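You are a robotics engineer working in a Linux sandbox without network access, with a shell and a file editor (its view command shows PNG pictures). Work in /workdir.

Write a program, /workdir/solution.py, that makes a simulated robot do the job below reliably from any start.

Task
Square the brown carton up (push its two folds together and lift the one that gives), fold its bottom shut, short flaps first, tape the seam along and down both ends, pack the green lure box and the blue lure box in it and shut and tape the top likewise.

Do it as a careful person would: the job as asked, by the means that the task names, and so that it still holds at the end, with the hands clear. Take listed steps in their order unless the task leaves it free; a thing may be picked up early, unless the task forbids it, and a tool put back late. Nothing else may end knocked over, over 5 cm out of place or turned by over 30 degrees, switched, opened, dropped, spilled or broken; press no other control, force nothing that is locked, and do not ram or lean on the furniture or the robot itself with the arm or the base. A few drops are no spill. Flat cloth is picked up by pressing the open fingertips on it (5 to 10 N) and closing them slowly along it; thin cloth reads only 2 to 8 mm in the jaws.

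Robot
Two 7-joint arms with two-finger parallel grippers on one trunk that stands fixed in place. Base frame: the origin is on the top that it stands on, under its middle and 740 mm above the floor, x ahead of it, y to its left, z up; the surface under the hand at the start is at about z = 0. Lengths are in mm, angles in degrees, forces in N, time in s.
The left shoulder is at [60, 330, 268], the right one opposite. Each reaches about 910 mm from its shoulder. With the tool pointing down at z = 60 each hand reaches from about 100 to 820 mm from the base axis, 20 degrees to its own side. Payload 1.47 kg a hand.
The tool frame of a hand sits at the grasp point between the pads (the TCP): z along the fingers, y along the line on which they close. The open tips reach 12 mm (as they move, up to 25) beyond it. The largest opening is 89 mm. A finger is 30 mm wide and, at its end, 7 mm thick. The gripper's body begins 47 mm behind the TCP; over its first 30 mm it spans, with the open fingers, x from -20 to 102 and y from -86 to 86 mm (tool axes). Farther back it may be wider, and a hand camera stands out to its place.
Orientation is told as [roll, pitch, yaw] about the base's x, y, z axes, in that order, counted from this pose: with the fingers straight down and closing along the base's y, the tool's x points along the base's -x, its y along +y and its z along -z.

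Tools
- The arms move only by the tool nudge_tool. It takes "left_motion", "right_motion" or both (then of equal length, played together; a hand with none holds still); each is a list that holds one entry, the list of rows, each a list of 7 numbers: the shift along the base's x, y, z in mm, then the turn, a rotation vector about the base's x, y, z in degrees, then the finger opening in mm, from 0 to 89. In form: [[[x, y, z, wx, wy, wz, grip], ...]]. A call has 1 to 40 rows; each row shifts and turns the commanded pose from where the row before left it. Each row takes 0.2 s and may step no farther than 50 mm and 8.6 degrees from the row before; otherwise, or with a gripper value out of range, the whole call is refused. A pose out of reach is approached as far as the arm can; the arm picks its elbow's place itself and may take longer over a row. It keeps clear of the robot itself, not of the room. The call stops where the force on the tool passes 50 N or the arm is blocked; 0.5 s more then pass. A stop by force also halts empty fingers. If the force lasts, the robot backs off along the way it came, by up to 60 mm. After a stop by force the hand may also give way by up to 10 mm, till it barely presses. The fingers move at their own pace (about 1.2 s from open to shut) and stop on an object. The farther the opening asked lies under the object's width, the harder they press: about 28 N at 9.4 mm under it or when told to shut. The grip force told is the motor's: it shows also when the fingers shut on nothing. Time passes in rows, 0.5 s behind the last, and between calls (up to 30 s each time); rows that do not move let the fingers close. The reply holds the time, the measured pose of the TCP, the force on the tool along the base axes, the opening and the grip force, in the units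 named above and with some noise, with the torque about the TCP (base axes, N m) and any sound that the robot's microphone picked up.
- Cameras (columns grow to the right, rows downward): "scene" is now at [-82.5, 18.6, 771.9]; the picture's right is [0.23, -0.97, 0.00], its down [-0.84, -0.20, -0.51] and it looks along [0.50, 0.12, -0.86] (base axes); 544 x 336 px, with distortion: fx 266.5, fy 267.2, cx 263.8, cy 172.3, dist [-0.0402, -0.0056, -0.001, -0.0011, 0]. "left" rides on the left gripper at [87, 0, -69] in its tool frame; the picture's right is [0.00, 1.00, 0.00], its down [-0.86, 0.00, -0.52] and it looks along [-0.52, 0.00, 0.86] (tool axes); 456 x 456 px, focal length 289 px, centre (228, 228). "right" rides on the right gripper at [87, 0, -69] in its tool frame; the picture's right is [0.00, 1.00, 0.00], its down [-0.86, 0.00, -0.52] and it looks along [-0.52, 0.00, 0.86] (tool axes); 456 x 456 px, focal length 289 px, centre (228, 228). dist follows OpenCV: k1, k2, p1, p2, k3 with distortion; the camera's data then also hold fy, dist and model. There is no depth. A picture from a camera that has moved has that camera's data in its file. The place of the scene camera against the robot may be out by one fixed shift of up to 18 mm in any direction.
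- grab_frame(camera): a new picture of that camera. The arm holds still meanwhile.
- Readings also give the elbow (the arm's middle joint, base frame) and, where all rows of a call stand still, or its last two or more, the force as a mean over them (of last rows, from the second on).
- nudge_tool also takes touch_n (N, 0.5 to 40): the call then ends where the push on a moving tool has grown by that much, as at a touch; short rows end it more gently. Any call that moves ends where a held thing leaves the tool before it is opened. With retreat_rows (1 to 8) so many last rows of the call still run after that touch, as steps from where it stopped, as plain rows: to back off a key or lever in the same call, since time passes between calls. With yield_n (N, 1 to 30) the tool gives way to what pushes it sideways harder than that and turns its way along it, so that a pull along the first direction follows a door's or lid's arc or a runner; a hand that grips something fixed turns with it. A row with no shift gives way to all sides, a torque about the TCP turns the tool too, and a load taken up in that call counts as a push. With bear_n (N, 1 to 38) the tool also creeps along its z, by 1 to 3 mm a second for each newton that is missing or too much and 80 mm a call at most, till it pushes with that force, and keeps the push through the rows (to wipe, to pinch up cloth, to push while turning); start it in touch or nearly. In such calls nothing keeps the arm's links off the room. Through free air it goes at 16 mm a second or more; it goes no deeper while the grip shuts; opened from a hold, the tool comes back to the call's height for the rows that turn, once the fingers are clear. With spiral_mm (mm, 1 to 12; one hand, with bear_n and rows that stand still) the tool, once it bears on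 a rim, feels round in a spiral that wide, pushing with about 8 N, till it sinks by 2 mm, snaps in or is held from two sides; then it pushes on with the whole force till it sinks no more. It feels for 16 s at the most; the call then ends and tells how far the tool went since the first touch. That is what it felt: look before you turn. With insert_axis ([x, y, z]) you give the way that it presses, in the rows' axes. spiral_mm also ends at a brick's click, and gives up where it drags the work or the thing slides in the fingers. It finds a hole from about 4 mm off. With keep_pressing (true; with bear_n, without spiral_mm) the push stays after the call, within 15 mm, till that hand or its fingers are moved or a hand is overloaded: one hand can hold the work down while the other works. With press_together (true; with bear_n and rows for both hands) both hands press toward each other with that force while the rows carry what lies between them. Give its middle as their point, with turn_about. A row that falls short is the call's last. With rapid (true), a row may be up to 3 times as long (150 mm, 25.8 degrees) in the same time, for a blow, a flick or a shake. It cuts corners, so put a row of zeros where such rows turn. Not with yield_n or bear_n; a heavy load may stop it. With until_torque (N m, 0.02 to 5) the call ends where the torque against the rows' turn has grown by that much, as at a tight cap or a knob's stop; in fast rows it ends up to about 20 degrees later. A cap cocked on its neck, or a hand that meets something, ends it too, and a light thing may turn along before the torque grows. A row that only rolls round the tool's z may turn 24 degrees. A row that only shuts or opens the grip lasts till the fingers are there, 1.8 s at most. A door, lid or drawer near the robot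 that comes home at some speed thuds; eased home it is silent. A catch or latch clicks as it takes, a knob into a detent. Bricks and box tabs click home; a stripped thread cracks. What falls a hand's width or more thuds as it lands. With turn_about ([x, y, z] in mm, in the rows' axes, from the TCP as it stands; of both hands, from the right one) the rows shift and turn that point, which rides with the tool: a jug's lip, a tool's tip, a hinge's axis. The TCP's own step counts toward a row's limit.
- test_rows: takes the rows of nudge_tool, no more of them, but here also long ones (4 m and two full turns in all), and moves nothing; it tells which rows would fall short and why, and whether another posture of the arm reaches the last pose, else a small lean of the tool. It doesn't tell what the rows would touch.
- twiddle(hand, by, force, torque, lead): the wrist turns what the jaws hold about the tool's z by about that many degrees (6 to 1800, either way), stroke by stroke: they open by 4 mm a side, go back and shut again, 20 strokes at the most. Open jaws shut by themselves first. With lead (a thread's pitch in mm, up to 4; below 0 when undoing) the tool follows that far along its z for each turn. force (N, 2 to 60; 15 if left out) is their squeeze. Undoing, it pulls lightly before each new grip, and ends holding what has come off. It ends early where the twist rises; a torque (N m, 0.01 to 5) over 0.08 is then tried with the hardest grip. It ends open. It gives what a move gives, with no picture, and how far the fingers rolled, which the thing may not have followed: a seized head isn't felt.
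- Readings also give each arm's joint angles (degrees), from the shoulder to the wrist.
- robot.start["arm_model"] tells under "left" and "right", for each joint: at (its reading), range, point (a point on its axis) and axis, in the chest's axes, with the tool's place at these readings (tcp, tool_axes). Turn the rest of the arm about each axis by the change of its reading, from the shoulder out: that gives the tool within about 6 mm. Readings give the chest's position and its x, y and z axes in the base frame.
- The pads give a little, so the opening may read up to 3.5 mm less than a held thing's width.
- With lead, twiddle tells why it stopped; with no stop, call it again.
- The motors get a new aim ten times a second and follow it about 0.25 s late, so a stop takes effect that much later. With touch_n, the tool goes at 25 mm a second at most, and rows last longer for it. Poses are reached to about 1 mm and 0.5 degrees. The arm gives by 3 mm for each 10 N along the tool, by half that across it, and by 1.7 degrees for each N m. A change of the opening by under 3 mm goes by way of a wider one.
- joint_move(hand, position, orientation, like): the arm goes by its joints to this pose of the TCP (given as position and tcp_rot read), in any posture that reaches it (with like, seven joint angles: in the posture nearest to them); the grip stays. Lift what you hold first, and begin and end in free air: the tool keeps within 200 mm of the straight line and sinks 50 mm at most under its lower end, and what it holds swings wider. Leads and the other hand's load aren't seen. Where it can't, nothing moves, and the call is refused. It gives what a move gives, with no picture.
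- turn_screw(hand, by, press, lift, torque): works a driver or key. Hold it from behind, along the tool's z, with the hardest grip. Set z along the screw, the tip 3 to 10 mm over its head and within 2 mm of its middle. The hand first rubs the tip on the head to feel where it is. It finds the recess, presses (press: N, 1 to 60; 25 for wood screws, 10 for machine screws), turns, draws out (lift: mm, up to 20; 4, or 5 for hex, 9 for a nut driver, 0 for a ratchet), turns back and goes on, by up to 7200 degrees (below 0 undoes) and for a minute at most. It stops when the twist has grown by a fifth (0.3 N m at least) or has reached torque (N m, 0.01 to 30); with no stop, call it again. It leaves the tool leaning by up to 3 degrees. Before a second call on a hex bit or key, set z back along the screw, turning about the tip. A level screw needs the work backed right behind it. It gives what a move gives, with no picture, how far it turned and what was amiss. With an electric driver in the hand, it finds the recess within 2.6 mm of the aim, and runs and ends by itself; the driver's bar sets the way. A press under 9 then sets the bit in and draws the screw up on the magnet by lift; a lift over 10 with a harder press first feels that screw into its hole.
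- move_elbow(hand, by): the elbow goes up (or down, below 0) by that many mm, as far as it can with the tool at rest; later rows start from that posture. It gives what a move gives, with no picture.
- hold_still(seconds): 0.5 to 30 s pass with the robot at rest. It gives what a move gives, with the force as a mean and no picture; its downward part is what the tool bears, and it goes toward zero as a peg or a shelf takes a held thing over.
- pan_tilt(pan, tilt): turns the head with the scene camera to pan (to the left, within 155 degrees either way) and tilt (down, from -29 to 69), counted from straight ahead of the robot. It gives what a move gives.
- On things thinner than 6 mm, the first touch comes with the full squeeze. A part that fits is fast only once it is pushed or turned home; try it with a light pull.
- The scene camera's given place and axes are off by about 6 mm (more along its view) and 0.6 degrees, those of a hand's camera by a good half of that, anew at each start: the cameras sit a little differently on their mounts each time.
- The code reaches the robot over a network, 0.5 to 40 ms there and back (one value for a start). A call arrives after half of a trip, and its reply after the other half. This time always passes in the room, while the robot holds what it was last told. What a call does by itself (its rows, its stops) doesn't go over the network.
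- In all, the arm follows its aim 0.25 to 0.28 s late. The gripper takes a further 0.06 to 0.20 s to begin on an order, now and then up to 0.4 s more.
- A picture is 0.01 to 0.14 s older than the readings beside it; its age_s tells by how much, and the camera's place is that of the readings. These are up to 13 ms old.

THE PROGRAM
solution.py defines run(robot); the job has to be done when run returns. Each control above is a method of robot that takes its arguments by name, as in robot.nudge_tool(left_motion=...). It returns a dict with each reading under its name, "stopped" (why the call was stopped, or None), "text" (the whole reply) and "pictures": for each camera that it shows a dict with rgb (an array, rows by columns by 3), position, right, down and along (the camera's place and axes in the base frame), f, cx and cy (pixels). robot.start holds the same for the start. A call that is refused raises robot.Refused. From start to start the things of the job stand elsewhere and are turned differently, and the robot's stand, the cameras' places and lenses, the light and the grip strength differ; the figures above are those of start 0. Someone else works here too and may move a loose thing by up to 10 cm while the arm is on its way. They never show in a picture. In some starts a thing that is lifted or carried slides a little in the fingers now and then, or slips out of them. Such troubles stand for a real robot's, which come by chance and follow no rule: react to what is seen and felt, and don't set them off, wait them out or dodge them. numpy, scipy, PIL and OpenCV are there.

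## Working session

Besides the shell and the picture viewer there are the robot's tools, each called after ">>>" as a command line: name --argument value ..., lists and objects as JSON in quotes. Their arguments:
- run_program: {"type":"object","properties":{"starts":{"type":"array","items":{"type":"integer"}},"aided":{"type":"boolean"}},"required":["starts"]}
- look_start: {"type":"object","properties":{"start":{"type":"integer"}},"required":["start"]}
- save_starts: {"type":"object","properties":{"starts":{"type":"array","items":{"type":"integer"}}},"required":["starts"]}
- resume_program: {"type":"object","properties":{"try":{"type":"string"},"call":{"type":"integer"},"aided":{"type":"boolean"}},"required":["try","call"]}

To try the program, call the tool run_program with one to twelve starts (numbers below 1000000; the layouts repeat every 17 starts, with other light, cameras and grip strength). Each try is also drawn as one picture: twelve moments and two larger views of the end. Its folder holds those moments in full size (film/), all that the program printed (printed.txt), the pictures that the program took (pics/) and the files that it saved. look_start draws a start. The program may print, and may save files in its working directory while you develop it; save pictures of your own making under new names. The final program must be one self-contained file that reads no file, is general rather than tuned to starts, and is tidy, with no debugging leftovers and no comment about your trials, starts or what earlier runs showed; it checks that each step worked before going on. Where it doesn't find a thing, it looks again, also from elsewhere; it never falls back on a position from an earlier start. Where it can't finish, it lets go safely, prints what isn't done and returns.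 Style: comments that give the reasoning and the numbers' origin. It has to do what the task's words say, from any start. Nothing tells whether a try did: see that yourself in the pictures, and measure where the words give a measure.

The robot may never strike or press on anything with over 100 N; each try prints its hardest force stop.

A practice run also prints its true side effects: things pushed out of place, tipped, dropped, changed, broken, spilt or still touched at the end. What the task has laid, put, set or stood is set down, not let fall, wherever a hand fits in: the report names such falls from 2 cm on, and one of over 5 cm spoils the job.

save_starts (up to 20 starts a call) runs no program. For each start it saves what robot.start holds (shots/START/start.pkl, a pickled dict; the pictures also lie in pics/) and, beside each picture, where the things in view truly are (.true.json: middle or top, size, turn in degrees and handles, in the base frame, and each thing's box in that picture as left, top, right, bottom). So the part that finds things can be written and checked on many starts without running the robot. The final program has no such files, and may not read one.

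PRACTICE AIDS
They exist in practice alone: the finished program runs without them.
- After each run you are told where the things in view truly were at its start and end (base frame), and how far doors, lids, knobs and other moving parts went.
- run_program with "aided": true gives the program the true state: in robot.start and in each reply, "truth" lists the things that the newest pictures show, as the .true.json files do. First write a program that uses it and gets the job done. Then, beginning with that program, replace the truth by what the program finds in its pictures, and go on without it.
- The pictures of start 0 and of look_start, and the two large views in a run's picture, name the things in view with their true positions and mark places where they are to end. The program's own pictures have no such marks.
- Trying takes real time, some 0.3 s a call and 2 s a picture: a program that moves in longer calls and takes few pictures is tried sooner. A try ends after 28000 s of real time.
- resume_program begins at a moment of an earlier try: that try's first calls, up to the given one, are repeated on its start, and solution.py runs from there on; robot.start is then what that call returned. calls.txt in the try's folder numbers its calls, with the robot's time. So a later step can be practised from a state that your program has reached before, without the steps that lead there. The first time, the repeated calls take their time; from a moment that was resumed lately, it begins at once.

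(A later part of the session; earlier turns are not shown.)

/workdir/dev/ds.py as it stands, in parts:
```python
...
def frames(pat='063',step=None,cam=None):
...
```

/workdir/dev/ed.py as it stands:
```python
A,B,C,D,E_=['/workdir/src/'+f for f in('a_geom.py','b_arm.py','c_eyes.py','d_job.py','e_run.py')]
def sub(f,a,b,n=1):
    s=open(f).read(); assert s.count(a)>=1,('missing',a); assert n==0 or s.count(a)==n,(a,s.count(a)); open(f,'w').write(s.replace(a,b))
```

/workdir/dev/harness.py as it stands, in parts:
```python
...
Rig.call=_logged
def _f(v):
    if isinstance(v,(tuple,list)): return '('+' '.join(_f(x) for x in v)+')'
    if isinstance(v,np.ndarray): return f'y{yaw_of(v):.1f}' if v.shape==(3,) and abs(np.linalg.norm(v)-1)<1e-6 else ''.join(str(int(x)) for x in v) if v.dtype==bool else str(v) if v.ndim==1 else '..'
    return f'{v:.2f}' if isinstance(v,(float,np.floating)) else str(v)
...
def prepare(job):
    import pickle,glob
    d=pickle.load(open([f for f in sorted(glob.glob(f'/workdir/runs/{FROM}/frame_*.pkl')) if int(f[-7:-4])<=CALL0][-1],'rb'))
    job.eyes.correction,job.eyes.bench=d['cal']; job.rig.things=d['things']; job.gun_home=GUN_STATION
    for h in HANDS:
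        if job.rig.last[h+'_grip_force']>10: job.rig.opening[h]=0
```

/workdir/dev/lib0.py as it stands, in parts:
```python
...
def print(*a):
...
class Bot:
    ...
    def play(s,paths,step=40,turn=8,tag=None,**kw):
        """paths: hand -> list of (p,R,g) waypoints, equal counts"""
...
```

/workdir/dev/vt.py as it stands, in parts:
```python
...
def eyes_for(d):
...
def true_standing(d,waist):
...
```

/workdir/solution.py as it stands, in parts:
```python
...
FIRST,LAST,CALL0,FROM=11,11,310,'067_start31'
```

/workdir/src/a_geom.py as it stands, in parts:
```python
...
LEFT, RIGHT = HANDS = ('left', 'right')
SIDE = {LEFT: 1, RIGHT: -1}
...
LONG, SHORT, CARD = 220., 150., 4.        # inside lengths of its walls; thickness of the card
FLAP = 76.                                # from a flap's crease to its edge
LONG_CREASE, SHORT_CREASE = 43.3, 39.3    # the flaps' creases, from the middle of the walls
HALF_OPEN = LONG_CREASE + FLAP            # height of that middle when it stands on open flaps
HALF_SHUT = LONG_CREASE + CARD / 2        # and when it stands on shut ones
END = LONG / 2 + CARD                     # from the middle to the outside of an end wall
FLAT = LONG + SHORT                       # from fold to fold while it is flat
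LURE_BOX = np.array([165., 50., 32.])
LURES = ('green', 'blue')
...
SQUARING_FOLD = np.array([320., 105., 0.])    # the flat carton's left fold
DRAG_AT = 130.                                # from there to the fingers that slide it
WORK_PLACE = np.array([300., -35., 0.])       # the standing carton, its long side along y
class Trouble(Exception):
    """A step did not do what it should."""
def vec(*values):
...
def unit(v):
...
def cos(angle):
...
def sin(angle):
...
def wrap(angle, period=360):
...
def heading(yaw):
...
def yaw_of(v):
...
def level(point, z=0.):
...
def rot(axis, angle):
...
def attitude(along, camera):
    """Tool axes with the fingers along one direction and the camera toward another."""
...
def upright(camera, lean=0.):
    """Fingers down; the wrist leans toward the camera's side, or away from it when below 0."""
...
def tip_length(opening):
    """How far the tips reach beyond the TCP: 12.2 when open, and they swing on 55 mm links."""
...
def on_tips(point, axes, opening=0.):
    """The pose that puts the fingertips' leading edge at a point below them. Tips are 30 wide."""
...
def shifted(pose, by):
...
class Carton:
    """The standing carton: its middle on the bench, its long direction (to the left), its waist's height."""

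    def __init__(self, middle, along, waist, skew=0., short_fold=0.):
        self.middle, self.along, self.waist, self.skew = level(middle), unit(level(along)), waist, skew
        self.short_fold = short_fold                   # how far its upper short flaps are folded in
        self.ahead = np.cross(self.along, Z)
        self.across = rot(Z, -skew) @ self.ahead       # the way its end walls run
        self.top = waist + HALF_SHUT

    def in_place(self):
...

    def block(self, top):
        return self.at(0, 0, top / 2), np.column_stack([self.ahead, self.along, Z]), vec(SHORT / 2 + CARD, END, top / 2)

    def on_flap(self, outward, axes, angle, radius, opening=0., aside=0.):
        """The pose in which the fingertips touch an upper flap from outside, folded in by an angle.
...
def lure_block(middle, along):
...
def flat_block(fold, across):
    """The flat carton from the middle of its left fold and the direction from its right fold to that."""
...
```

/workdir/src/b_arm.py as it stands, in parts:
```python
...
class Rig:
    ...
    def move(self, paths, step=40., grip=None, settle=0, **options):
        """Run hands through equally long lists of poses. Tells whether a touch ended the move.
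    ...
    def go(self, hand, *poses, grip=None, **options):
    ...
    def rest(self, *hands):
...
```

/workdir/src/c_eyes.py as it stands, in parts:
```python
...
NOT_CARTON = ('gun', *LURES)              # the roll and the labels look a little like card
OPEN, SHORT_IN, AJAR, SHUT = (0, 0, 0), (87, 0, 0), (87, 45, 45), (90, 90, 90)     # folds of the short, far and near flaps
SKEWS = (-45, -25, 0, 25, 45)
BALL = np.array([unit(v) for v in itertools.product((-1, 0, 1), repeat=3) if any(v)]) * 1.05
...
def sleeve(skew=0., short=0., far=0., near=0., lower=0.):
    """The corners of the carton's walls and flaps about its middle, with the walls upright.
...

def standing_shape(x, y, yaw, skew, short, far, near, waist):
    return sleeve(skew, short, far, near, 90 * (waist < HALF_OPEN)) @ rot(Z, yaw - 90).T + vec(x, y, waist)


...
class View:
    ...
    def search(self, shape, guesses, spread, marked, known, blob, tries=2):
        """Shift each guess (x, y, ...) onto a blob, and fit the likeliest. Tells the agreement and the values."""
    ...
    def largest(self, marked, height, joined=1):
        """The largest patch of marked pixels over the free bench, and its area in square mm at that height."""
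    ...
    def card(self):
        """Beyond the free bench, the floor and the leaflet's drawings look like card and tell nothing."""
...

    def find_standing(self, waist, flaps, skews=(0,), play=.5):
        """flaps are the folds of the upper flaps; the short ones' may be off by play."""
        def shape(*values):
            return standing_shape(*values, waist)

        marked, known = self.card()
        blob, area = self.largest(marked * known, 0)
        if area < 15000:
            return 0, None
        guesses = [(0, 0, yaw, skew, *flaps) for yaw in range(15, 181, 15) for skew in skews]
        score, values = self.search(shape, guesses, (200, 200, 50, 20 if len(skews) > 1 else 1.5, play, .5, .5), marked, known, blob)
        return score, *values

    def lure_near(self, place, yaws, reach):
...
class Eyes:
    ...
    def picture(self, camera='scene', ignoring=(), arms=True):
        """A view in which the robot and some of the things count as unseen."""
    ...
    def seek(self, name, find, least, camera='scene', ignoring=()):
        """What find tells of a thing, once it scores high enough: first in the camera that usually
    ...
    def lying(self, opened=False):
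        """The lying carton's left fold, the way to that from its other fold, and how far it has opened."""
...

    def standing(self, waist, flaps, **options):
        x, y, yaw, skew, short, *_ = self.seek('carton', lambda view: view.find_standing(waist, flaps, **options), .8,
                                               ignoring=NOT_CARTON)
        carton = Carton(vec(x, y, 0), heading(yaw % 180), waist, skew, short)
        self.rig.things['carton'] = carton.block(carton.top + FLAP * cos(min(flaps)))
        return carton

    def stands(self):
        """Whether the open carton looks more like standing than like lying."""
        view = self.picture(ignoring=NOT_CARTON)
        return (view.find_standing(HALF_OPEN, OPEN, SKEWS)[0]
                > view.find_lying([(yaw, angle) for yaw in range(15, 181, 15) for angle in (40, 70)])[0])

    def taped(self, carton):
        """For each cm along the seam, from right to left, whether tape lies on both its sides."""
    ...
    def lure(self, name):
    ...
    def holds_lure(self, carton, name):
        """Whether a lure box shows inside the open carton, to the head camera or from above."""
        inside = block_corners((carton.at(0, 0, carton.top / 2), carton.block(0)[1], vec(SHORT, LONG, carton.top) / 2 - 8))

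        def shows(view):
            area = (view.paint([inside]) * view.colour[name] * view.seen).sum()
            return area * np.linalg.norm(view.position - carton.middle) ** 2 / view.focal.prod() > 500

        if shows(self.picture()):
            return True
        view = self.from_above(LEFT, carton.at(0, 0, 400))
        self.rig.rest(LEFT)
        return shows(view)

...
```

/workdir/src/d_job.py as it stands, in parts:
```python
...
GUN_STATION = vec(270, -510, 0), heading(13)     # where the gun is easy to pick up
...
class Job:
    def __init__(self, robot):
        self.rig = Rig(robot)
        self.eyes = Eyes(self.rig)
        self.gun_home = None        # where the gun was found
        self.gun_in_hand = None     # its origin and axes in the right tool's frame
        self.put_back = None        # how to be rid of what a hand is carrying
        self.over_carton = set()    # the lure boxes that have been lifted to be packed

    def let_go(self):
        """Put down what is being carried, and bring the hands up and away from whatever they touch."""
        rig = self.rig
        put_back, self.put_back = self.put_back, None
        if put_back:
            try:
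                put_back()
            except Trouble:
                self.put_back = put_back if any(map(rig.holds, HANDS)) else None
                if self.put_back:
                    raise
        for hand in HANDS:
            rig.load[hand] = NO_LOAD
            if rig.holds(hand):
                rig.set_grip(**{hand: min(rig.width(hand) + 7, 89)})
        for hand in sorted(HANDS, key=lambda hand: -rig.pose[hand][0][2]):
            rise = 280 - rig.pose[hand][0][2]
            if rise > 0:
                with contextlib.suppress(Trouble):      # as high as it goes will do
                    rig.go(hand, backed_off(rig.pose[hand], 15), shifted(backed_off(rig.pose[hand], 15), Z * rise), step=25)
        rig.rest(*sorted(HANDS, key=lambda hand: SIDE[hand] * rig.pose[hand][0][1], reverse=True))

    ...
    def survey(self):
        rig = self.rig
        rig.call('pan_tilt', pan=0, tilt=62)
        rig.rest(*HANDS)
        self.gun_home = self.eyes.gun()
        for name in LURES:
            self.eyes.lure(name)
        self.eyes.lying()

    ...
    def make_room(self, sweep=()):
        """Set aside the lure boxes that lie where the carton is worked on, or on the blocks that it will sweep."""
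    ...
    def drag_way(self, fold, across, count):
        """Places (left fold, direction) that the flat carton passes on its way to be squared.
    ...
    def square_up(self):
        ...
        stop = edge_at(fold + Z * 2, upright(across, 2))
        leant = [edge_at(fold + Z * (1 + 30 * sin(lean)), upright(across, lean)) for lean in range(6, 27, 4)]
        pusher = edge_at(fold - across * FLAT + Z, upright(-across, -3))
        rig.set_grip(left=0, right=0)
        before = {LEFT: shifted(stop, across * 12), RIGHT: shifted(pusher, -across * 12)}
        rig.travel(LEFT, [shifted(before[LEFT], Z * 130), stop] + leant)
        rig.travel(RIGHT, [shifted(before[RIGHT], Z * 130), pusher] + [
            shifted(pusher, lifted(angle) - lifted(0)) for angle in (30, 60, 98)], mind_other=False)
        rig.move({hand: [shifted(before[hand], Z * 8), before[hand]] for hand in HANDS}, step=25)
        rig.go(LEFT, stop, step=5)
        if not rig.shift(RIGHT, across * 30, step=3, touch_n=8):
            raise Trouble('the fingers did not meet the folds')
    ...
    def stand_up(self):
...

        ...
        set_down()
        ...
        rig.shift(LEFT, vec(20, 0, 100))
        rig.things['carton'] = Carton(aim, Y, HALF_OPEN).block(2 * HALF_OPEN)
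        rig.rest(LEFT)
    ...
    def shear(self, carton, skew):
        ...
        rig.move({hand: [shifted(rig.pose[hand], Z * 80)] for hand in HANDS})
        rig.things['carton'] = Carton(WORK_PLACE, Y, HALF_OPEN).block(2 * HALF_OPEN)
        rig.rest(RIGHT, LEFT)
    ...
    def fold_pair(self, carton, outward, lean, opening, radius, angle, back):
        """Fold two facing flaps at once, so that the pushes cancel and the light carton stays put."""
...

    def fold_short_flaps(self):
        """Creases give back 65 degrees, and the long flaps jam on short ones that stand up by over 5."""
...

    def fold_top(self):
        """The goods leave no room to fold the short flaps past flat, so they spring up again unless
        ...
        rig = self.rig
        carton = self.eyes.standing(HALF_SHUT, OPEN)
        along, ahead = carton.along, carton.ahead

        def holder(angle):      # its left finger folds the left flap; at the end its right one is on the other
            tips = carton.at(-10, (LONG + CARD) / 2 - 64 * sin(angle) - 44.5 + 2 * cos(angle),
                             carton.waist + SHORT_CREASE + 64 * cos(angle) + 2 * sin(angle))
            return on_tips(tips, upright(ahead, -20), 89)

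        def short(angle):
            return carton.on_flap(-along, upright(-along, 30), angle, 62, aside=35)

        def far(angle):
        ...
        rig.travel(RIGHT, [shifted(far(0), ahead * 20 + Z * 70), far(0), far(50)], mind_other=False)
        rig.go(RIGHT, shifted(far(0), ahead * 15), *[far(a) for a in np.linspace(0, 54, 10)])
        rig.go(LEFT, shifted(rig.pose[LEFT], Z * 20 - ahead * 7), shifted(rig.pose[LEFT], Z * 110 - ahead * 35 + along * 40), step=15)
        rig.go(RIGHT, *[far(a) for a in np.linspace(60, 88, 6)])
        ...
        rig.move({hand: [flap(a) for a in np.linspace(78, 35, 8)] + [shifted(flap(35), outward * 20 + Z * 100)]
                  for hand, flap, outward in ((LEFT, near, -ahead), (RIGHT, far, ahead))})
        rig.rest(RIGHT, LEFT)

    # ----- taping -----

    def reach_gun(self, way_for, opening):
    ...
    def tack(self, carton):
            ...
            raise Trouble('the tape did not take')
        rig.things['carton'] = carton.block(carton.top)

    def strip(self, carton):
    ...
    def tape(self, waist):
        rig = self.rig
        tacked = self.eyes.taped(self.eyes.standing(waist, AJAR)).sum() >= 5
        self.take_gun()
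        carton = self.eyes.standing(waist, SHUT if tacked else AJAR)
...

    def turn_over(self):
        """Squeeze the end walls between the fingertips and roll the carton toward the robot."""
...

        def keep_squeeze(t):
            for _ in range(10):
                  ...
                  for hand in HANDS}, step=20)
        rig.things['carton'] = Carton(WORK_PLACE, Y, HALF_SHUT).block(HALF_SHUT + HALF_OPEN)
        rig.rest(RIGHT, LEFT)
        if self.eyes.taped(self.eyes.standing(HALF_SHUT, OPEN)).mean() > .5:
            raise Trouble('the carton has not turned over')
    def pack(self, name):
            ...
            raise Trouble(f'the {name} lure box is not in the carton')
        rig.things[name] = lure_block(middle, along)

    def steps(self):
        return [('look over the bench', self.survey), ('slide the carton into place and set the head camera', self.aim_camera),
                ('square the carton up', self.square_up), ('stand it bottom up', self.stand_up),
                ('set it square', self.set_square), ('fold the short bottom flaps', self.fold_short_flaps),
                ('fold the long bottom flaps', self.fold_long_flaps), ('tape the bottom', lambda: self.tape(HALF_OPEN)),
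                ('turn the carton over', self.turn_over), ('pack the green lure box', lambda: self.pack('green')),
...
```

```bash
cd /workdir; rm -rf src_067; cp -r src src_067; cd dev; cat > /tmp/e1.py <<'E'
from ed import *
# --- carton states
sub(A,'''    def __init__(self, middle, along, waist, skew=0., short_fold=0.):
        self.middle, self.along, self.waist, self.skew = level(middle), unit(level(along)), waist, skew
        self.short_fold = short_fold                   # how far its upper short flaps are folded in
''','''    def __init__(self, middle, along, waist, skew=0., flaps=OPEN):
        self.middle, self.along, self.waist, self.skew, self.flaps = level(middle), unit(level(along)), waist, skew, flaps
''')
sub(A,'''    def block(self, top):
        return self.at(0, 0, top / 2), np.column_stack([self.ahead, self.along, Z]), vec(SHORT / 2 + CARD, END, top / 2)
''','''    def block(self):
        top = self.top + FLAP * cos(min(self.flaps))
        return self.at(0, 0, top / 2), np.column_stack([self.ahead, self.along, Z]), vec(SHORT / 2 + CARD, END, top / 2)
''')
sub(A,'''LURE_BOX = np.array''','''# How far the upper flaps (the short ones, the far one, the near one) are folded in at each stage.
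OPEN, SHORT_IN, FAR_IN, AJAR, SHUT = (0, 0, 0), (80, 0, 0), (87, 50, 0), (87, 45, 45), (90, 90, 90)
LURE_BOX = np.array''')
sub(C,'''OPEN, SHORT_IN, AJAR, SHUT = (0, 0, 0), (87, 0, 0), (87, 45, 45), (90, 90, 90)     # folds of the short, far and near flaps
''','')
sub(C,'''def standing_shape(x, y, yaw, skew, short, far, near, waist):
    return sleeve(skew, short, far, near, 90 * (waist < HALF_OPEN))''','''def standing_shape(x, y, yaw, skew, waist, flaps):
    return sleeve(skew, *flaps, 90 * (waist < HALF_OPEN))''')
sub(C,'''    def find_standing(self, waist, flaps, skews=(0,), play=.5):
        """flaps are the folds of the upper flaps; the short ones' may be off by play."""
        def shape(*values):
            return standing_shape(*values, waist)

        marked, known = self.card()
        blob, area = self.largest(marked * known, 0)
        if area < 15000:
            return 0, None
        guesses = [(0, 0, yaw, skew, *flaps) for yaw in range(15, 181, 15) for skew in skews]
        score, values = self.search(shape, guesses, (200, 200, 50, 20 if len(skews) > 1 else 1.5, play, .5, .5), marked, known, blob)
        return score, *values
''','''    def find_standing(self, waist, stages, skews=(0,)):
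        """The carton with its upper flaps at the likeliest of some stages."""
        marked, known = self.card()
        blob, area = self.largest(marked * known, 0)
        guesses = [(0, 0, yaw, skew) for yaw in range(15, 181, 15) for skew in skews]
        best = 0, None
        for flaps in stages if area > 15000 else ():
            score, (x, y, yaw, skew) = self.search(lambda *values: standing_shape(*values, waist, flaps), guesses,
                                                   (200, 200, 50, 20 if len(skews) > 1 else 1.5), marked, known, blob)
            if score > best[0]:
                best = score, Carton(vec(x, y, 0), heading(yaw % 180), waist, skew, flaps)
        return best
''')
sub(C,'''    def standing(self, waist, flaps, **options):
        x, y, yaw, skew, short, *_ = self.seek('carton', lambda view: view.find_standing(waist, flaps, **options), .8,
                                               ignoring=NOT_CARTON)
        carton = Carton(vec(x, y, 0), heading(yaw % 180), waist, skew, short)
        self.rig.things['carton'] = carton.block(carton.top + FLAP * cos(min(flaps)))
        return carton
''','''    def standing(self, waist, *stages, skews=(0,)):
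        carton, = self.seek('carton', lambda view: view.find_standing(waist, stages, skews), .8, ignoring=NOT_CARTON)
        self.rig.things['carton'] = carton.block()
        return carton
''')
sub(C,'view.find_standing(HALF_OPEN, OPEN, SKEWS)','view.find_standing(HALF_OPEN, [OPEN], SKEWS)')
sub(C,'carton.block(0)[1]','carton.block()[1]')
sub(D,'Carton(aim, Y, HALF_OPEN).block(2 * HALF_OPEN)','Carton(aim, Y, HALF_OPEN).block()')
sub(D,'Carton(WORK_PLACE, Y, HALF_OPEN).block(2 * HALF_OPEN)','Carton(WORK_PLACE, Y, HALF_OPEN).block()')
sub(D,'''        rig.things['carton'] = carton.block(carton.top)
''','''        carton.flaps = SHUT
        rig.things['carton'] = carton.block()
''')
# --- folding
s=open(D).read()
a=s.index('    def fold_short_flaps'); b=s.index('    def fold_top')
s=s[:a]+'''    def fold_bottom(self):
        """Creases give back 65 degrees, and the long flaps jam on short ones that stand up by over 5."""
        carton = self.carton(HALF_OPEN, OPEN, SHORT_IN, AJAR)
        if carton.flaps == AJAR:
            return
        self.fold_pair(carton, {LEFT: carton.along, RIGHT: -carton.along}, 12, 0, 60, 150, 65)
        carton = self.carton(HALF_OPEN, OPEN, SHORT_IN)
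        if carton.flaps != SHORT_IN:
            raise Trouble('the short flaps stay up')
        self.fold_pair(carton, {LEFT: -carton.ahead, RIGHT: carton.ahead}, 14, 60, 52, 78, 35)
        if self.carton(HALF_OPEN, SHORT_IN, FAR_IN, AJAR).flaps != AJAR:
            raise Trouble('the long flaps stay up')

'''+s[b:]
open(D,'w').write(s)
sub(D,'''('set it square', self.set_square), ('fold the short bottom flaps', self.fold_short_flaps),
                ('fold the long bottom flaps', self.fold_long_flaps), ('tape''','''('set it square', self.set_square), ('fold the bottom', self.fold_bottom),
                ('tape''')
sub(D,'''        carton = self.eyes.standing(HALF_SHUT, OPEN)
        along, ahead = carton.along, carton.ahead

        def holder(angle):      # its left finger folds the left flap; at the end its right one is on the other
            tips = carton.at(-10, (LONG + CARD) / 2 - 64 * sin(angle) - 44.5 + 2 * cos(angle),
                             carton.waist + SHORT_CREASE + 64 * cos(angle) + 2 * sin(angle))
            return on_tips(tips, upright(ahead, -20), 89)

        def short(angle):
            return carton.on_flap(-along, upright(-along, 30), angle, 62, aside=35)
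''','''        carton = self.carton(HALF_SHUT, OPEN, FAR_IN, AJAR)
        if carton.flaps == AJAR:
            return
        along, ahead = carton.along, carton.ahead

        def holder(angle):      # its left finger folds the left flap; at the end its right one is on the other
            radius = np.interp(angle, (45, 90), (64, 67.5))
            tips = carton.at(-20, (LONG + CARD) / 2 - radius * sin(angle) - 44.5 + 2 * cos(angle),
                             carton.waist + SHORT_CREASE + radius * cos(angle) + 2 * sin(angle))
            return on_tips(tips, upright(ahead, -20), 89)

        def short(angle):       # between the left hand and the far flap, whose edge its knuckles must miss
            return carton.on_flap(-along, upright(-along, 30), angle, np.interp(angle, (45, 90), (62, 56)), aside=16)
''')
sub(D,'''        rig.go(RIGHT, shifted(far(0), ahead * 15), *[far(a) for a in np.linspace(0, 54, 10)])
''','''        rig.go(RIGHT, shifted(far(0), ahead * 15))
        if rig.go(RIGHT, *[far(a) for a in np.linspace(0, 54, 14)], touch_n=15):      # a crease alone takes 8
            raise Trouble('the far flap jams on a short one')
''')
sub(D,'''                  for hand, flap, outward in ((LEFT, near, -ahead), (RIGHT, far, ahead))})
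        rig.rest(RIGHT, LEFT)
''','''                  for hand, flap, outward in ((LEFT, near, -ahead), (RIGHT, far, ahead))})
        rig.rest(RIGHT, LEFT)
        if self.carton(HALF_SHUT, OPEN, FAR_IN, AJAR).flaps != AJAR:
            raise Trouble('the long flaps stay up')
''')
# --- gentle last stretch in square_up
sub(D,'''        rig.move({hand: [shifted(before[hand], Z * 8), before[hand]] for hand in HANDS}, step=25)
''','''        rig.move({hand: [shifted(before[hand], Z * 9)] for hand in HANDS}, step=25)
        rig.move({hand: [before[hand]] for hand in HANDS}, step=1.5)      # the tips may graze the bench
''')
# --- adaptive twist
sub(D,'''        rig = self.rig
        for _ in range(5):
            self.make_room([flat_block(*place) for place in self.drag_way(*self.eyes.lying()[:2], 10)])
            fold, across, _ = self.eyes.lying()
            if np.linalg.norm(fold - SQUARING_FOLD) < 12 and abs(wrap(90 - yaw_of(across))) < 3:
                return fold, across
            way = self.drag_way(fold, across, 10)
            options = [[on_tips(place - direction * DRAG_AT + Z * 13, upright(direction * sign), 89) for place, direction in way]
                       for sign in (-1, 1)]
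''','''        rig = self.rig
        twist = before = 0.
        for _ in range(5):
            self.make_room([flat_block(*place) for place in self.drag_way(*self.eyes.lying()[:2], 10)])
            fold, across, _ = self.eyes.lying()
            turn = wrap(90 - yaw_of(across))
            if np.linalg.norm(fold - SQUARING_FOLD) < 12 and abs(turn) < 3:
                return fold, across
            # The fingertips slip round on the card. So they turn farther, by what the last slide showed.
            followed = np.clip((before - turn) / twist, .4, 1) if abs(twist) > 5 else 1
            twist, before = np.clip(turn / followed, -max(abs(turn), 60), max(abs(turn), 60)), turn
            options = [[on_tips(place - direction * DRAG_AT + Z * 13, upright(rot(Z, twist * step / 10) @ across * sign), 89)
                        for step, (place, direction) in enumerate(self.drag_way(fold, across, 10))] for sign in (-1, 1)]
''')
# --- carrying the carton
s=open(D).read()
a=s.index('    def turn_over'); b=s.index('        def keep_squeeze')
s=s[:a]+'''    def carton(self, waist, *stages):
        """The standing carton. If it has been pushed from the work place, it is taken back there first."""
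        carton = self.eyes.standing(waist, *stages)
        if not carton.in_place():
            self.make_room()
            self.carry_carton(carton, False)
            carton = self.eyes.standing(waist, *stages)
        return carton

    def carry_carton(self, carton, over):
        """Squeeze the end walls between the fingertips and take the carton to the work place,
        either as it stands or rolling it over toward the robot."""
        rig = self.rig
        squeeze = {LEFT: 0., RIGHT: 0.}
        heights = (HALF_OPEN, 155, 185, 140, HALF_SHUT + 10) if over else carton.waist + vec(0, 10, 10, 10, 10)

        def at(hand, t, gap=0.):
            # The wrists stay above and ahead of the fingertips all the way, so the hands tilt over
            # from one edge of their tips to the other.
            yaw, rolled = rot(Z, wrap(90 - yaw_of(carton.along)) * t), 180 * t * over
            inward, up = -SIDE[hand] * (yaw @ carton.along), yaw @ rot(carton.along, 20 - rolled) @ Z
            tilt = np.interp(rolled, (0, 76, 180), (45, 0, -38))
            axes, edge = attitude(inward * cos(tilt) - up * sin(tilt), -up), 15 * np.sign(tilt)
            middle = carton.middle + (WORK_PLACE - carton.middle) * t + X * 50 * sin(rolled)
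            middle[2] = np.interp(t, (0, .15, .5, .8, 1), heights)
            touch = middle - inward * (END + gap - squeeze[hand]) + up * edge
            return touch - axes @ vec(-edge, 0, tip_length(60)), axes

'''+s[b:]
open(D,'w').write(s)
sub(D,'''        rig.things['carton'] = Carton(WORK_PLACE, Y, HALF_SHUT).block(HALF_SHUT + HALF_OPEN)
        rig.rest(RIGHT, LEFT)
''','''        rig.things['carton'] = Carton(WORK_PLACE, Y, HALF_SHUT if over else carton.waist).block()
        rig.rest(RIGHT, LEFT)

    def turn_over(self):
        self.make_room()
        carton = self.eyes.standing(HALF_OPEN, SHUT)      # its outline is the same either way up
        if self.eyes.taped(carton).mean() > .5:
            self.carry_carton(carton, True)
''')
sub(D,'''        tacked = self.eyes.taped(self.eyes.standing(waist, AJAR)).sum() >= 5
''','''        tacked = self.eyes.taped(self.carton(waist, AJAR, SHUT)).sum() >= 5
''')
sub(D,'''            carton = self.eyes.standing(HALF_SHUT, OPEN)
            middle, along''','''            carton = self.carton(HALF_SHUT, OPEN)
            middle, along''')
sub(D,'''        rig.things[name] = lure_block(middle, along)

''','''        rig.things[name] = lure_block(middle, along)
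        self.loose.remove(name)

''')
sub(D,'''        self.over_carton = set()    # the lure boxes that have been lifted to be packed
''','''        self.loose = list(LURES)    # the lure boxes that are not packed yet
        self.over_carton = set()    # and those that have been lifted to be packed
''')
sub(D,'''            for name in LURES:
                self.eyes.lure(name)
            in_the_way = [name for name in LURES if''','''            for name in self.loose:
                self.eyes.lure(name)
            in_the_way = [name for name in self.loose if''')
E
python3 /tmp/e1.py; cat > /tmp/e2.py <<'E'
from ed import *
H='/workdir/dev/harness.py'
sub(H,'''def _f(v):
''','''def _f(v):
    if isinstance(v,Carton): return f'{v.middle[:2]} y{yaw_of(v.along):.1f} skew{v.skew:.1f} {v.flaps}'
''')
sub(H,'''job.gun_home=GUN_STATION
''','''job.gun_home=GUN_STATION
    job.loose=list(LURES)[max(0,min(2,FIRST-8)):]
''')
E
python3 /tmp/e2.py; cat h_tails.py h_noleaf.py; cat ds.py; ls
```

```text
def _look(job,hand,place,side,lean):
    axes=upright(side,lean)
    job.rig.travel(hand,[(place-axes@vec(87,0,-69),axes)]); job.rig.call('grab_frame',camera=hand); job.rig.rest(hand)
def after(job,i):
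    try:
        if i==0 and LEAF:
            for y in(-250,-80): _look(job,RIGHT,vec(420,y,290),-X,22)
        if i in(7,12):
            c=job.eyes.standing(HALF_OPEN if i==7 else HALF_SHUT,SHUT)
            for h in HANDS: _look(job,h,c.at(0,SIDE[h]*(END+170),c.top+110),c.along*SIDE[h],15)
    except Trouble as t: log('look failed',t)
LEAF=True
LEAF=False
import glob,pickle,numpy as np,cv2,re
def frames(pat='063',step=None,cam=None):
    for r in sorted(glob.glob(f'/workdir/runs/{pat}_*'),key=lambda r:(r[-20:].split('_')[0],int(r.split('start')[-1]))):
        for f in sorted(glob.glob(r+'/frame_*.pkl')):
            d=pickle.load(open(f,'rb'))
            if (step is None or d['step'] in step) and (cam is None or d['camera'] in cam):
                d['id']=r.split('/')[-1].replace('_start','/')+'#'+f[-7:-4]; d['run']=r; d['n']=int(f[-7:-4]); d['T']={t['name']:t for t in d['last'].get('truth',[])}; yield d
def show(ims,cols,out='/workdir/v/a.png'):
    H=max(i.shape[0] for i in ims);W=max(i.shape[1] for i in ims)
    ims=[cv2.copyMakeBorder(i if i.ndim==3 else cv2.cvtColor(i,8),0,H-i.shape[0],0,W-i.shape[1],0) for i in ims]
    while len(ims)%cols: ims.append(ims[0]*0)
    cv2.imwrite(out,np.vstack([np.hstack(ims[i:i+cols]) for i in range(0,len(ims),cols)])[:,:,::-1])
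def tag(im,t): return cv2.putText(np.ascontiguousarray(im),t,(3,12),0,.45,(255,255,0))
def big(im,s): return cv2.resize(im,None,fx=s,fy=s,interpolation=cv2.INTER_CUBIC if s>1 else cv2.INTER_AREA)
b
c1.py
crop
ds.py
e1.py
e10.py
e11.py
e12.py
e13.py
e14.py
e14b.py
e15.py
e16.py
e17.py
e18.py
e19.py
e2.py
e20.py
e21.py
e3.py
e4.py
e5.py
e6.py
e7.py
e8.py
e9.py
ed.py
fake.py
ff
g1.py
g2.py
g3.py
g4.py
g5.py
g6.py
g7.py
g8.py
h_film.py
h_noleaf.py
h_tails.py
harness.py
kin.py
last
lg
lib0.py
mk.sh
mont.py
mv.py
off.py
ov.py
plan.py
pr
scan.py
sm
sp.py
t.py
t1.py
t10.py
t11.py
t12.py
t13.py
t14.py
t2.py
t3.py
t4.py
t5.py
t6.py
t7.py
t8.py
t9.py
tails.py
truth_eyes.py
vis0.py
vt.py
why.py
x1.pyTraceback (most recent call last):
  File "/tmp/e1.py", line 1, in <module>
    from ed import *
ModuleNotFoundError: No module named 'ed'
Traceback (most recent call last):
  File "/tmp/e2.py", line 1, in <module>
    from ed import *
ModuleNotFoundError: No module named 'ed'
```

```bash
cd /workdir/dev; PYTHONPATH=. python3 /tmp/e1.py && PYTHONPATH=. python3 /tmp/e2.py; cat tails.py; cat t14.py | head -30; python3 tails.py 067
```

```text
from vt import *
import sys
pat=sys.argv[1]; ims=[]
for d in frames(pat,step=(7,12),cam=['left','right']):
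    f=d['T'].get('brown carton'); p=d['pic']
    if not f or abs(p['along'][1])<.6 or len(d['load']['right']): continue
    waist=HALF_OPEN if f['centre'][2]>100 else HALF_SHUT
    m,yaw,sk=true_standing(d,waist); c=Carton(m,heading(yaw),waist); side=SIDE[d['camera']]
    v=View(p); 
    g=np.array([[c.at(a,side*END,c.top-z) for a in np.arange(-45,46,1.)] for z in np.arange(-10,92,1.)])
    px=(v.project(g)*2-.5).astype(np.float32)
    im=cv2.remap(p['rgb'],px,None,cv2.INTER_LINEAR).astype(float); im=np.clip(im*200/np.percentile(im[20:,:,0],95),0,255).astype(np.uint8)
    im=big(im,1.4)
    for z in range(0,91,10): im[int((z+10)*1.4):int((z+10)*1.4)+1,:14 if z==50 else 6]=(0,255,255)
    ims.append(tag(im,d['id'][4:].split('#')[0]+d['camera'][0].upper()+('b' if waist>100 else 't')))
show(ims,8)
from vt import *
seen={}
for d in frames('06[567]',cam=['scene'],step=(5,6,8)):
    f=d['T'].get('brown carton')
    if not f: continue
    k=(d['run'],d['step'])
    if d['step']==8 and f['centre'][2]>100 or d['step']!=5 and k in seen: continue
    seen[k]=1
    e=eyes_for(d); e.correction,e.bench=d['cal']; e.rig.things=d['things']; v=e.picture(ignoring=NOT_CARTON)
    if d['step']==5:
        a=v.find_standing(HALF_OPEN,OPEN); b=v.find_standing(HALF_OPEN,(75,0,0))
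        w=[t['now'] for n,t in d['T'].items() if n.endswith('wall')]
        print(d['id'],f'{a[0]:.3f} {b[0]:.3f} d={100*(a[0]-b[0]):.1f}',w[:1],[t['now'] for n,t in d['T'].items() if 'left bottom' in n],np.array(a[1:5]),np.r_[true_standing(d,HALF_OPEN)[0][:2],true_standing(d,HALF_OPEN)[1]])
```

View /workdir/v/a.png

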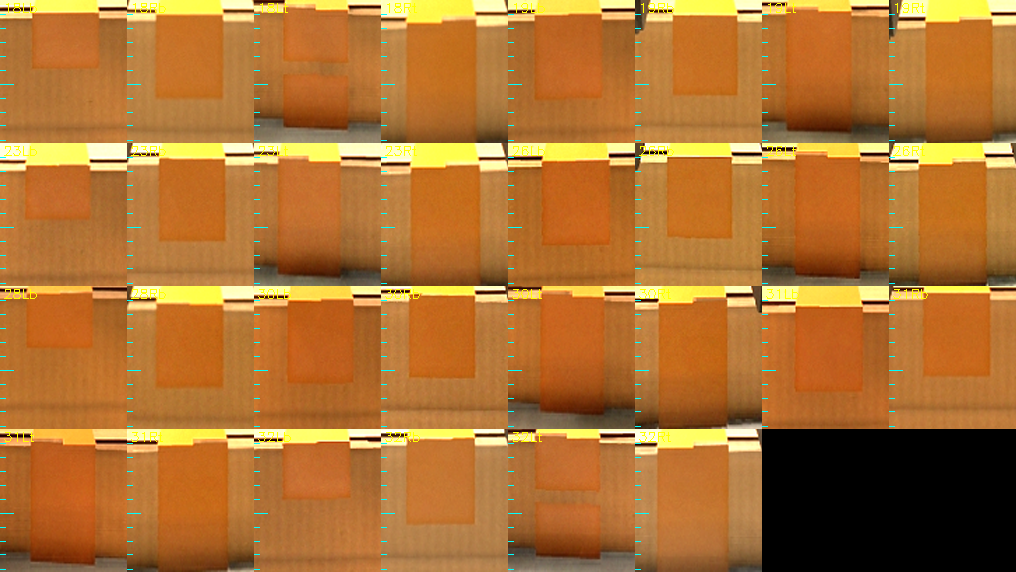

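```bash
cd /workdir/dev; cat vt.py; cat > t15.py <<'E'
from vt import *
seen={}
for d in frames('06[67]',cam=['scene'],step=(5,6,7,11,12)):
    f=d['T'].get('brown carton')
    if not f: continue
    k=(d['run'],d['step'])
    if d['step']!=5 and k in seen: continue
    seen[k]=1
    e=eyes_for(d); e.correction,e.bench=d['cal']; e.rig.things=d['things']; v=e.picture(ignoring=NOT_CARTON)
    waist=HALF_OPEN if d['step']<8 else HALF_SHUT
    st=(OPEN,SHORT_IN,FAR_IN,AJAR,SHUT)
    r=[v.find_standing(waist,[s]) for s in st]; sc=[x[0] for x in r]; b=int(np.argmax(sc)); c=r[b][1]
    m,yaw,sk=true_standing(d,waist)
    print(d['id'],d['step'],' '.join(f'{100*s:.1f}' for s in sc),'OSFAX'[b],np.round(c.middle-m,1)[:2],f'{yaw_of(c.along)-yaw:.1f}')
E
python3 t15.py | sort -k2,2n -s | awk '{printf "%s%s",$0,(NR%2?" | ":"\n")}'
```

```text
import sys,time
from ds import *
exec(''.join(open('/workdir/src/'+f).read() for f in('a_geom.py','b_arm.py','c_eyes.py')))
np.set_printoptions(precision=1,suppress=True,linewidth=200)
class R:
    def __init__(s,d): s.start=d['last']; s.d=d
    def grab_frame(s,camera): return dict(s.d['last'],text='',pictures={s.d['camera']:s.d['pic']})
_E={}
def eyes_for(d):
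    if d['run'] not in _E: _E[d['run']]=Eyes(Rig(R(d)))
    e=_E[d['run']]; e.rig.robot.d=d; e.rig.last=dict(d['last']); return e
def view_of(d): return eyes_for(d).picture(d['camera'])
def overlay(v,d,solids=(),layer=None,S=3,box=None):
    rgb=d['pic']['rgb']
    if 'dist' in d['pic']: rgb=cv2.undistort(rgb,np.vstack([np.column_stack([np.diag(v.focal), v.centre - .5]), Z]),vec(*d['pic']['dist']))
    im=cv2.resize(rgb,tuple((v.size*S).tolist()),interpolation=cv2.INTER_CUBIC).astype(np.float32)*1.3
    if layer is not None: im=im*.45+cv2.resize(layer,tuple((v.size*S).tolist()),interpolation=0)[...,None]*vec(120,120,120)
    im[...,2]+=cv2.resize(1-v.seen,tuple((v.size*S).tolist()),interpolation=0)*90
    im=np.clip(im,0,255).astype(np.uint8)
    for s in solids: cv2.polylines(im,[cv2.convexHull(((v.project(s)*S-.5)*16).astype(np.int32))],True,(0,255,0),1,cv2.LINE_AA,4)
    if box: im=im[box[1]*S:box[3]*S,box[0]*S:box[2]*S]
    return tag(im,d['id'])
def T(d,key): return next((t for n,t in d['T'].items() if n.endswith(key)),None)
def true_flat(d):
    w=T(d,'inside')
    if w: u=heading(w['yaw']+180); return level(w['top'])+np.cross(u,Z)*37+u*110,u
def true_standing(d,waist):
    th=90
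    for k,f in (('back wall',lambda a:180-a),('left wall',lambda a:a),('right wall',lambda a:a)):
        if T(d,k): th=f(T(d,k)['now'])
    f=d['T'].get('brown carton')
    if f: u=heading(f['yaw']); u*=np.sign(u[1]); a=np.cross(u,Z); return level(f['centre'])+(a*sin(th)-u*cos(th))*76*(1 if waist>100 else -1),yaw_of(u),90-th
    f=T(d,'inside')
    if f: u=heading(f['yaw']); u*=np.sign(u[1]); return level(f['top']),yaw_of(u),90-th
import os
def calibrated(pat):
    """eyes per run, calibrated as in step 3"""
    fn=f'/tmp/cal_{pat}.pkl'
    if os.path.exists(fn): return pickle.load(open(fn,'rb'))
    out={}; runs={}
    for d in frames(pat,step=(0,3)): runs.setdefault(d['run'],[]).append(d)
    for r,ds_ in runs.items():
        view_of(ds_[0])
        lefts=[d for d in ds_ if d['step']==3 and d['camera']=='left'][-2:]
        if len(lefts)<2: continue
        views=[view_of(d) for d in lefts]; e=eyes_for(ds_[-1]); e.calibrate(views); out[r]=e.correction,e.bench
    pickle.dump(out,open(fn,'wb')); return out
def ceyes(d,cal):
    e=eyes_for(d); e.correction,e.bench=cal[d['run']]; return e
def cview(d,cal,**k): return ceyes(d,cal).picture(d['camera'],**k)
def true_held(d,rig):
    t=T(d,'tape gun')
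    if not t or 'handles' not in t: return None
    tcp,R=rig.measured(RIGHT); c=R.T@(vec(*t['centre'])-tcp)
    h=R.T@(vec(*t['handles'][0])-tcp); a=unit((c-h)*vec(1,0,1)); b=upright(X,-40).T[:,1]; A=np.column_stack([a,b,np.cross(a,b)])
    return c-A@vec(0,0,29),A
066/17#162 5 93.6 90.0 92.0 91.2 91.1 O [-0.   0.1] 0.3 | 066/17#171 5 84.2 92.3 93.7 93.0 94.0 X [1.6 0.5] 0.7
066/19#133 5 91.3 89.8 92.2 91.7 91.8 F [ 1.  -9.1] -1.3 | 066/19#142 5 83.5 91.1 93.5 93.4 94.5 X [ 2.1 -0.3] 0.6
066/20#132 5 93.0 90.9 91.8 90.5 91.0 O [ 2.2 -3.2] 0.4 | 066/20#141 5 84.9 92.1 92.9 91.7 92.4 F [3.1 1.3] -0.5
066/26#105 5 93.2 87.6 89.1 87.4 87.7 O [ 1.8 -0.5] 0.4 | 066/26#114 5 85.3 94.0 95.1 93.6 94.5 F [2.6 1.1] -0.6
066/27#106 5 94.8 88.7 89.8 89.1 89.2 O [-2.   0.1] 0.2 | 066/27#115 5 88.0 95.7 96.4 94.7 95.0 F [-2.2  2.9] 0.4
067/18#120 5 94.9 90.9 91.8 91.6 91.4 O [ 2.1 -0.5] 0.1 | 067/18#129 5 87.6 95.4 96.2 95.0 95.8 F [3.9 1.2] -0.4
067/19#127 5 91.5 90.0 92.0 91.5 91.5 F [ 0.5 -6.1] 0.1 | 067/19#136 5 83.8 91.4 93.5 93.1 94.1 X [2.3 1. ] 0.9
067/21#119 5 94.7 90.1 91.1 90.0 90.2 O [1.7 0.4] 0.3 | 067/23#108 5 94.2 89.5 90.4 89.1 89.2 O [-0.1  0.2] 1.1
067/23#117 5 84.9 94.3 95.0 94.1 95.1 X [ 0.9 -0.2] 0.7 | 067/26#114 5 92.6 87.7 88.8 87.8 87.8 O [2.2 0.4] 0.3
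067/26#123 5 85.6 93.8 94.7 93.4 94.4 F [2.8 1.8] -0.7 | 067/27#096 5 94.5 88.3 89.4 88.7 88.9 O [-2.4  1.3] 0.4
067/28#150 5 94.8 92.2 92.7 91.9 92.1 O [ 3.  -2.1] 0.6 | 067/28#159 5 85.7 93.1 93.8 93.1 94.0 X [ 3.3 -1.1] 0.9
067/30#125 5 94.6 92.4 93.5 92.7 93.1 O [ 3.4 -4.6] 1.0 | 067/30#134 5 87.3 94.2 95.1 94.2 95.0 F [ 2.9 -2.1] 0.7
067/31#115 5 94.8 90.4 91.3 90.6 91.2 O [-0.2 -3.1] 0.2 | 067/31#124 5 86.8 94.6 95.5 94.4 95.1 F [-0.5  0.4] 0.2
067/32#134 5 92.7 87.6 89.4 87.8 88.1 O [1.1 1.7] 0.3 | 067/32#143 5 85.2 94.4 96.0 94.0 94.9 F [1.  2.7] -0.5
066/17#172 6 84.2 92.3 93.7 93.1 94.1 X [1.8 0.5] 0.6 | 066/19#143 6 83.6 91.1 93.6 93.4 94.5 X [ 2.2 -0.2] 0.5
066/20#142 6 85.1 92.0 92.8 91.6 92.4 F [3.1 1.3] -0.2 | 066/26#115 6 85.1 94.0 95.1 93.7 94.6 F [2.6 1.1] -0.7
066/27#116 6 88.0 95.7 96.5 94.7 95.0 F [-2.1  3.1] 0.5 | 067/18#130 6 87.5 95.4 96.2 95.0 95.8 F [4.  1.1] -0.2
067/19#137 6 83.7 91.4 93.4 93.1 94.2 X [2.3 1. ] 0.8 | 067/21#120 6 94.6 90.2 91.0 90.0 90.2 O [1.7 0.6] 0.2
067/23#118 6 84.8 94.1 94.9 94.0 95.0 X [ 1.4 -0.2] 0.5 | 067/26#124 6 85.5 93.8 94.7 93.5 94.4 F [2.9 1.7] -0.4
067/27#097 6 94.5 88.3 89.4 88.8 88.9 O [-2.4  1.3] 0.4 | 067/28#160 6 85.8 93.2 93.8 93.1 94.1 X [ 3.4 -1.1] 0.9
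067/30#135 6 87.2 94.2 95.0 94.1 94.9 F [ 2.9 -2.1] 0.5 | 067/31#125 6 86.8 94.6 95.5 94.5 95.2 F [-0.5  0.4] 0.2
067/32#144 6 85.4 94.2 95.9 94.0 94.9 F [1.  2.7] -0.6 | 066/17#182 7 64.3 71.7 91.5 93.3 94.1 X [-0.3  0.2] 0.5
066/19#153 7 64.2 70.5 90.5 91.6 92.7 X [-2.4 -0.7] 0.3 | 066/20#152 7 73.0 78.9 91.7 93.1 93.7 X [1.9 0.9] 0.2
066/26#125 7 68.3 76.5 93.1 95.1 95.6 X [1.9 1. ] -0.0 | 066/27#126 7 70.6 77.1 94.4 96.5 95.9 A [-1.7  2.6] 0.1
067/18#140 7 72.4 80.2 94.0 95.7 96.0 X [ 3.6 -0.1] -0.6 | 067/19#147 7 64.3 70.4 90.2 91.5 92.5 X [-1.3  1. ] 0.4
067/21#130 7 82.9 82.1 90.6 91.0 90.7 A [ 1.6 -7.8] -2.3 | 067/23#128 7 68.3 77.4 91.4 93.6 94.2 X [ 0.2 -0.2] 0.6
067/26#134 7 68.2 76.1 93.4 95.3 95.8 X [2.  2.2] 0.1 | 067/27#107 7 77.2 76.4 90.2 91.0 91.0 X [-3.5 -7. ] -0.2
067/28#170 7 75.8 80.6 92.5 93.5 94.4 X [ 3. -1.] 0.8 | 067/30#145 7 71.6 77.9 93.8 94.4 94.6 X [ 2.4 -2.5] 0.6
067/31#135 7 68.6 74.3 94.1 96.2 96.1 A [-0.4 -0.2] 0.5 | 067/32#154 7 66.3 73.4 93.6 95.5 95.9 X [0.7 3.4] -0.3
066/17#349 11 92.9 89.0 69.9 69.8 68.3 O [-2.1 -1.9] 0.3 | 066/19#316 11 90.1 88.0 70.0 70.1 69.6 O [-2.9 -1.7] -0.4
066/20#338 11 90.1 86.2 68.1 68.2 67.0 O [ 0.8 -2.3] 0.8 | 066/26#308 11 91.5 87.2 68.2 68.1 66.6 O [ 0.2 -2.4] 0.2
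066/27#332 11 93.1 85.4 66.9 68.0 69.9 O [-5.  -1.2] 0.4 | 067/18#352 11 92.4 86.7 69.2 68.8 67.5 O [ 1.5 -0.7] -0.6
067/19#311 11 90.0 87.8 69.7 69.7 68.7 O [-2.8 -1.2] -0.6 | 067/23#304 11 90.4 86.9 68.9 68.8 67.9 O [-2.2 -2.2] 0.4
067/26#354 11 91.1 87.1 67.4 67.4 65.8 O [ 0.5 -1.3] -0.5 | 067/28#331 11 91.8 87.6 70.2 70.3 68.6 O [ 0.1 -6.3] 0.6
067/30#318 11 91.1 87.3 68.7 68.8 67.3 O [-0.5 -5.9] -0.0 | 067/31#311 11 92.6 86.3 67.3 67.4 74.8 O [-2.5 -3.4] 0.9
067/32#334 11 91.3 86.9 67.6 67.5 66.3 O [-0.4  0.3] -0.6 | 066/17#375 12 60.0 63.9 88.5 89.9 90.4 X [-3.2 -5.5] 0.5
066/19#343 12 58.3 62.9 87.4 88.4 89.5 X [-3.9 -6.8] 0.5 | 066/20#363 12 60.2 64.6 89.2 90.5 90.9 X [-2. -6.] 0.0
066/26#334 12 61.2 65.2 91.4 92.4 92.5 X [-0.4 -6.9] 0.0 | 066/27#358 12 65.2 68.2 92.1 93.8 92.6 A [-5.1  0.5] -0.2
067/18#400 12 65.7 70.3 93.0 94.5 94.3 A [-0. -2.] 0.2 | 067/19#338 12 58.3 63.0 87.7 88.5 90.0 X [-2.8 -3.1] -0.0
067/23#331 12 60.9 64.7 89.7 91.0 91.9 X [-3.  -6.4] 0.3 | 067/26#381 12 60.4 64.0 89.5 91.0 91.2 X [-0.  -5.4] -0.3
067/30#344 12 60.3 63.6 89.0 90.8 90.5 A [-1.3 -7.7] -0.0 | 067/31#338 12 63.0 66.2 92.2 93.8 93.2 A [-3.4 -5.5] -0.5
067/32#360 12 61.8 65.3 90.7 92.3 92.2 A [-1.1 -3.7] 0.1 | 
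```

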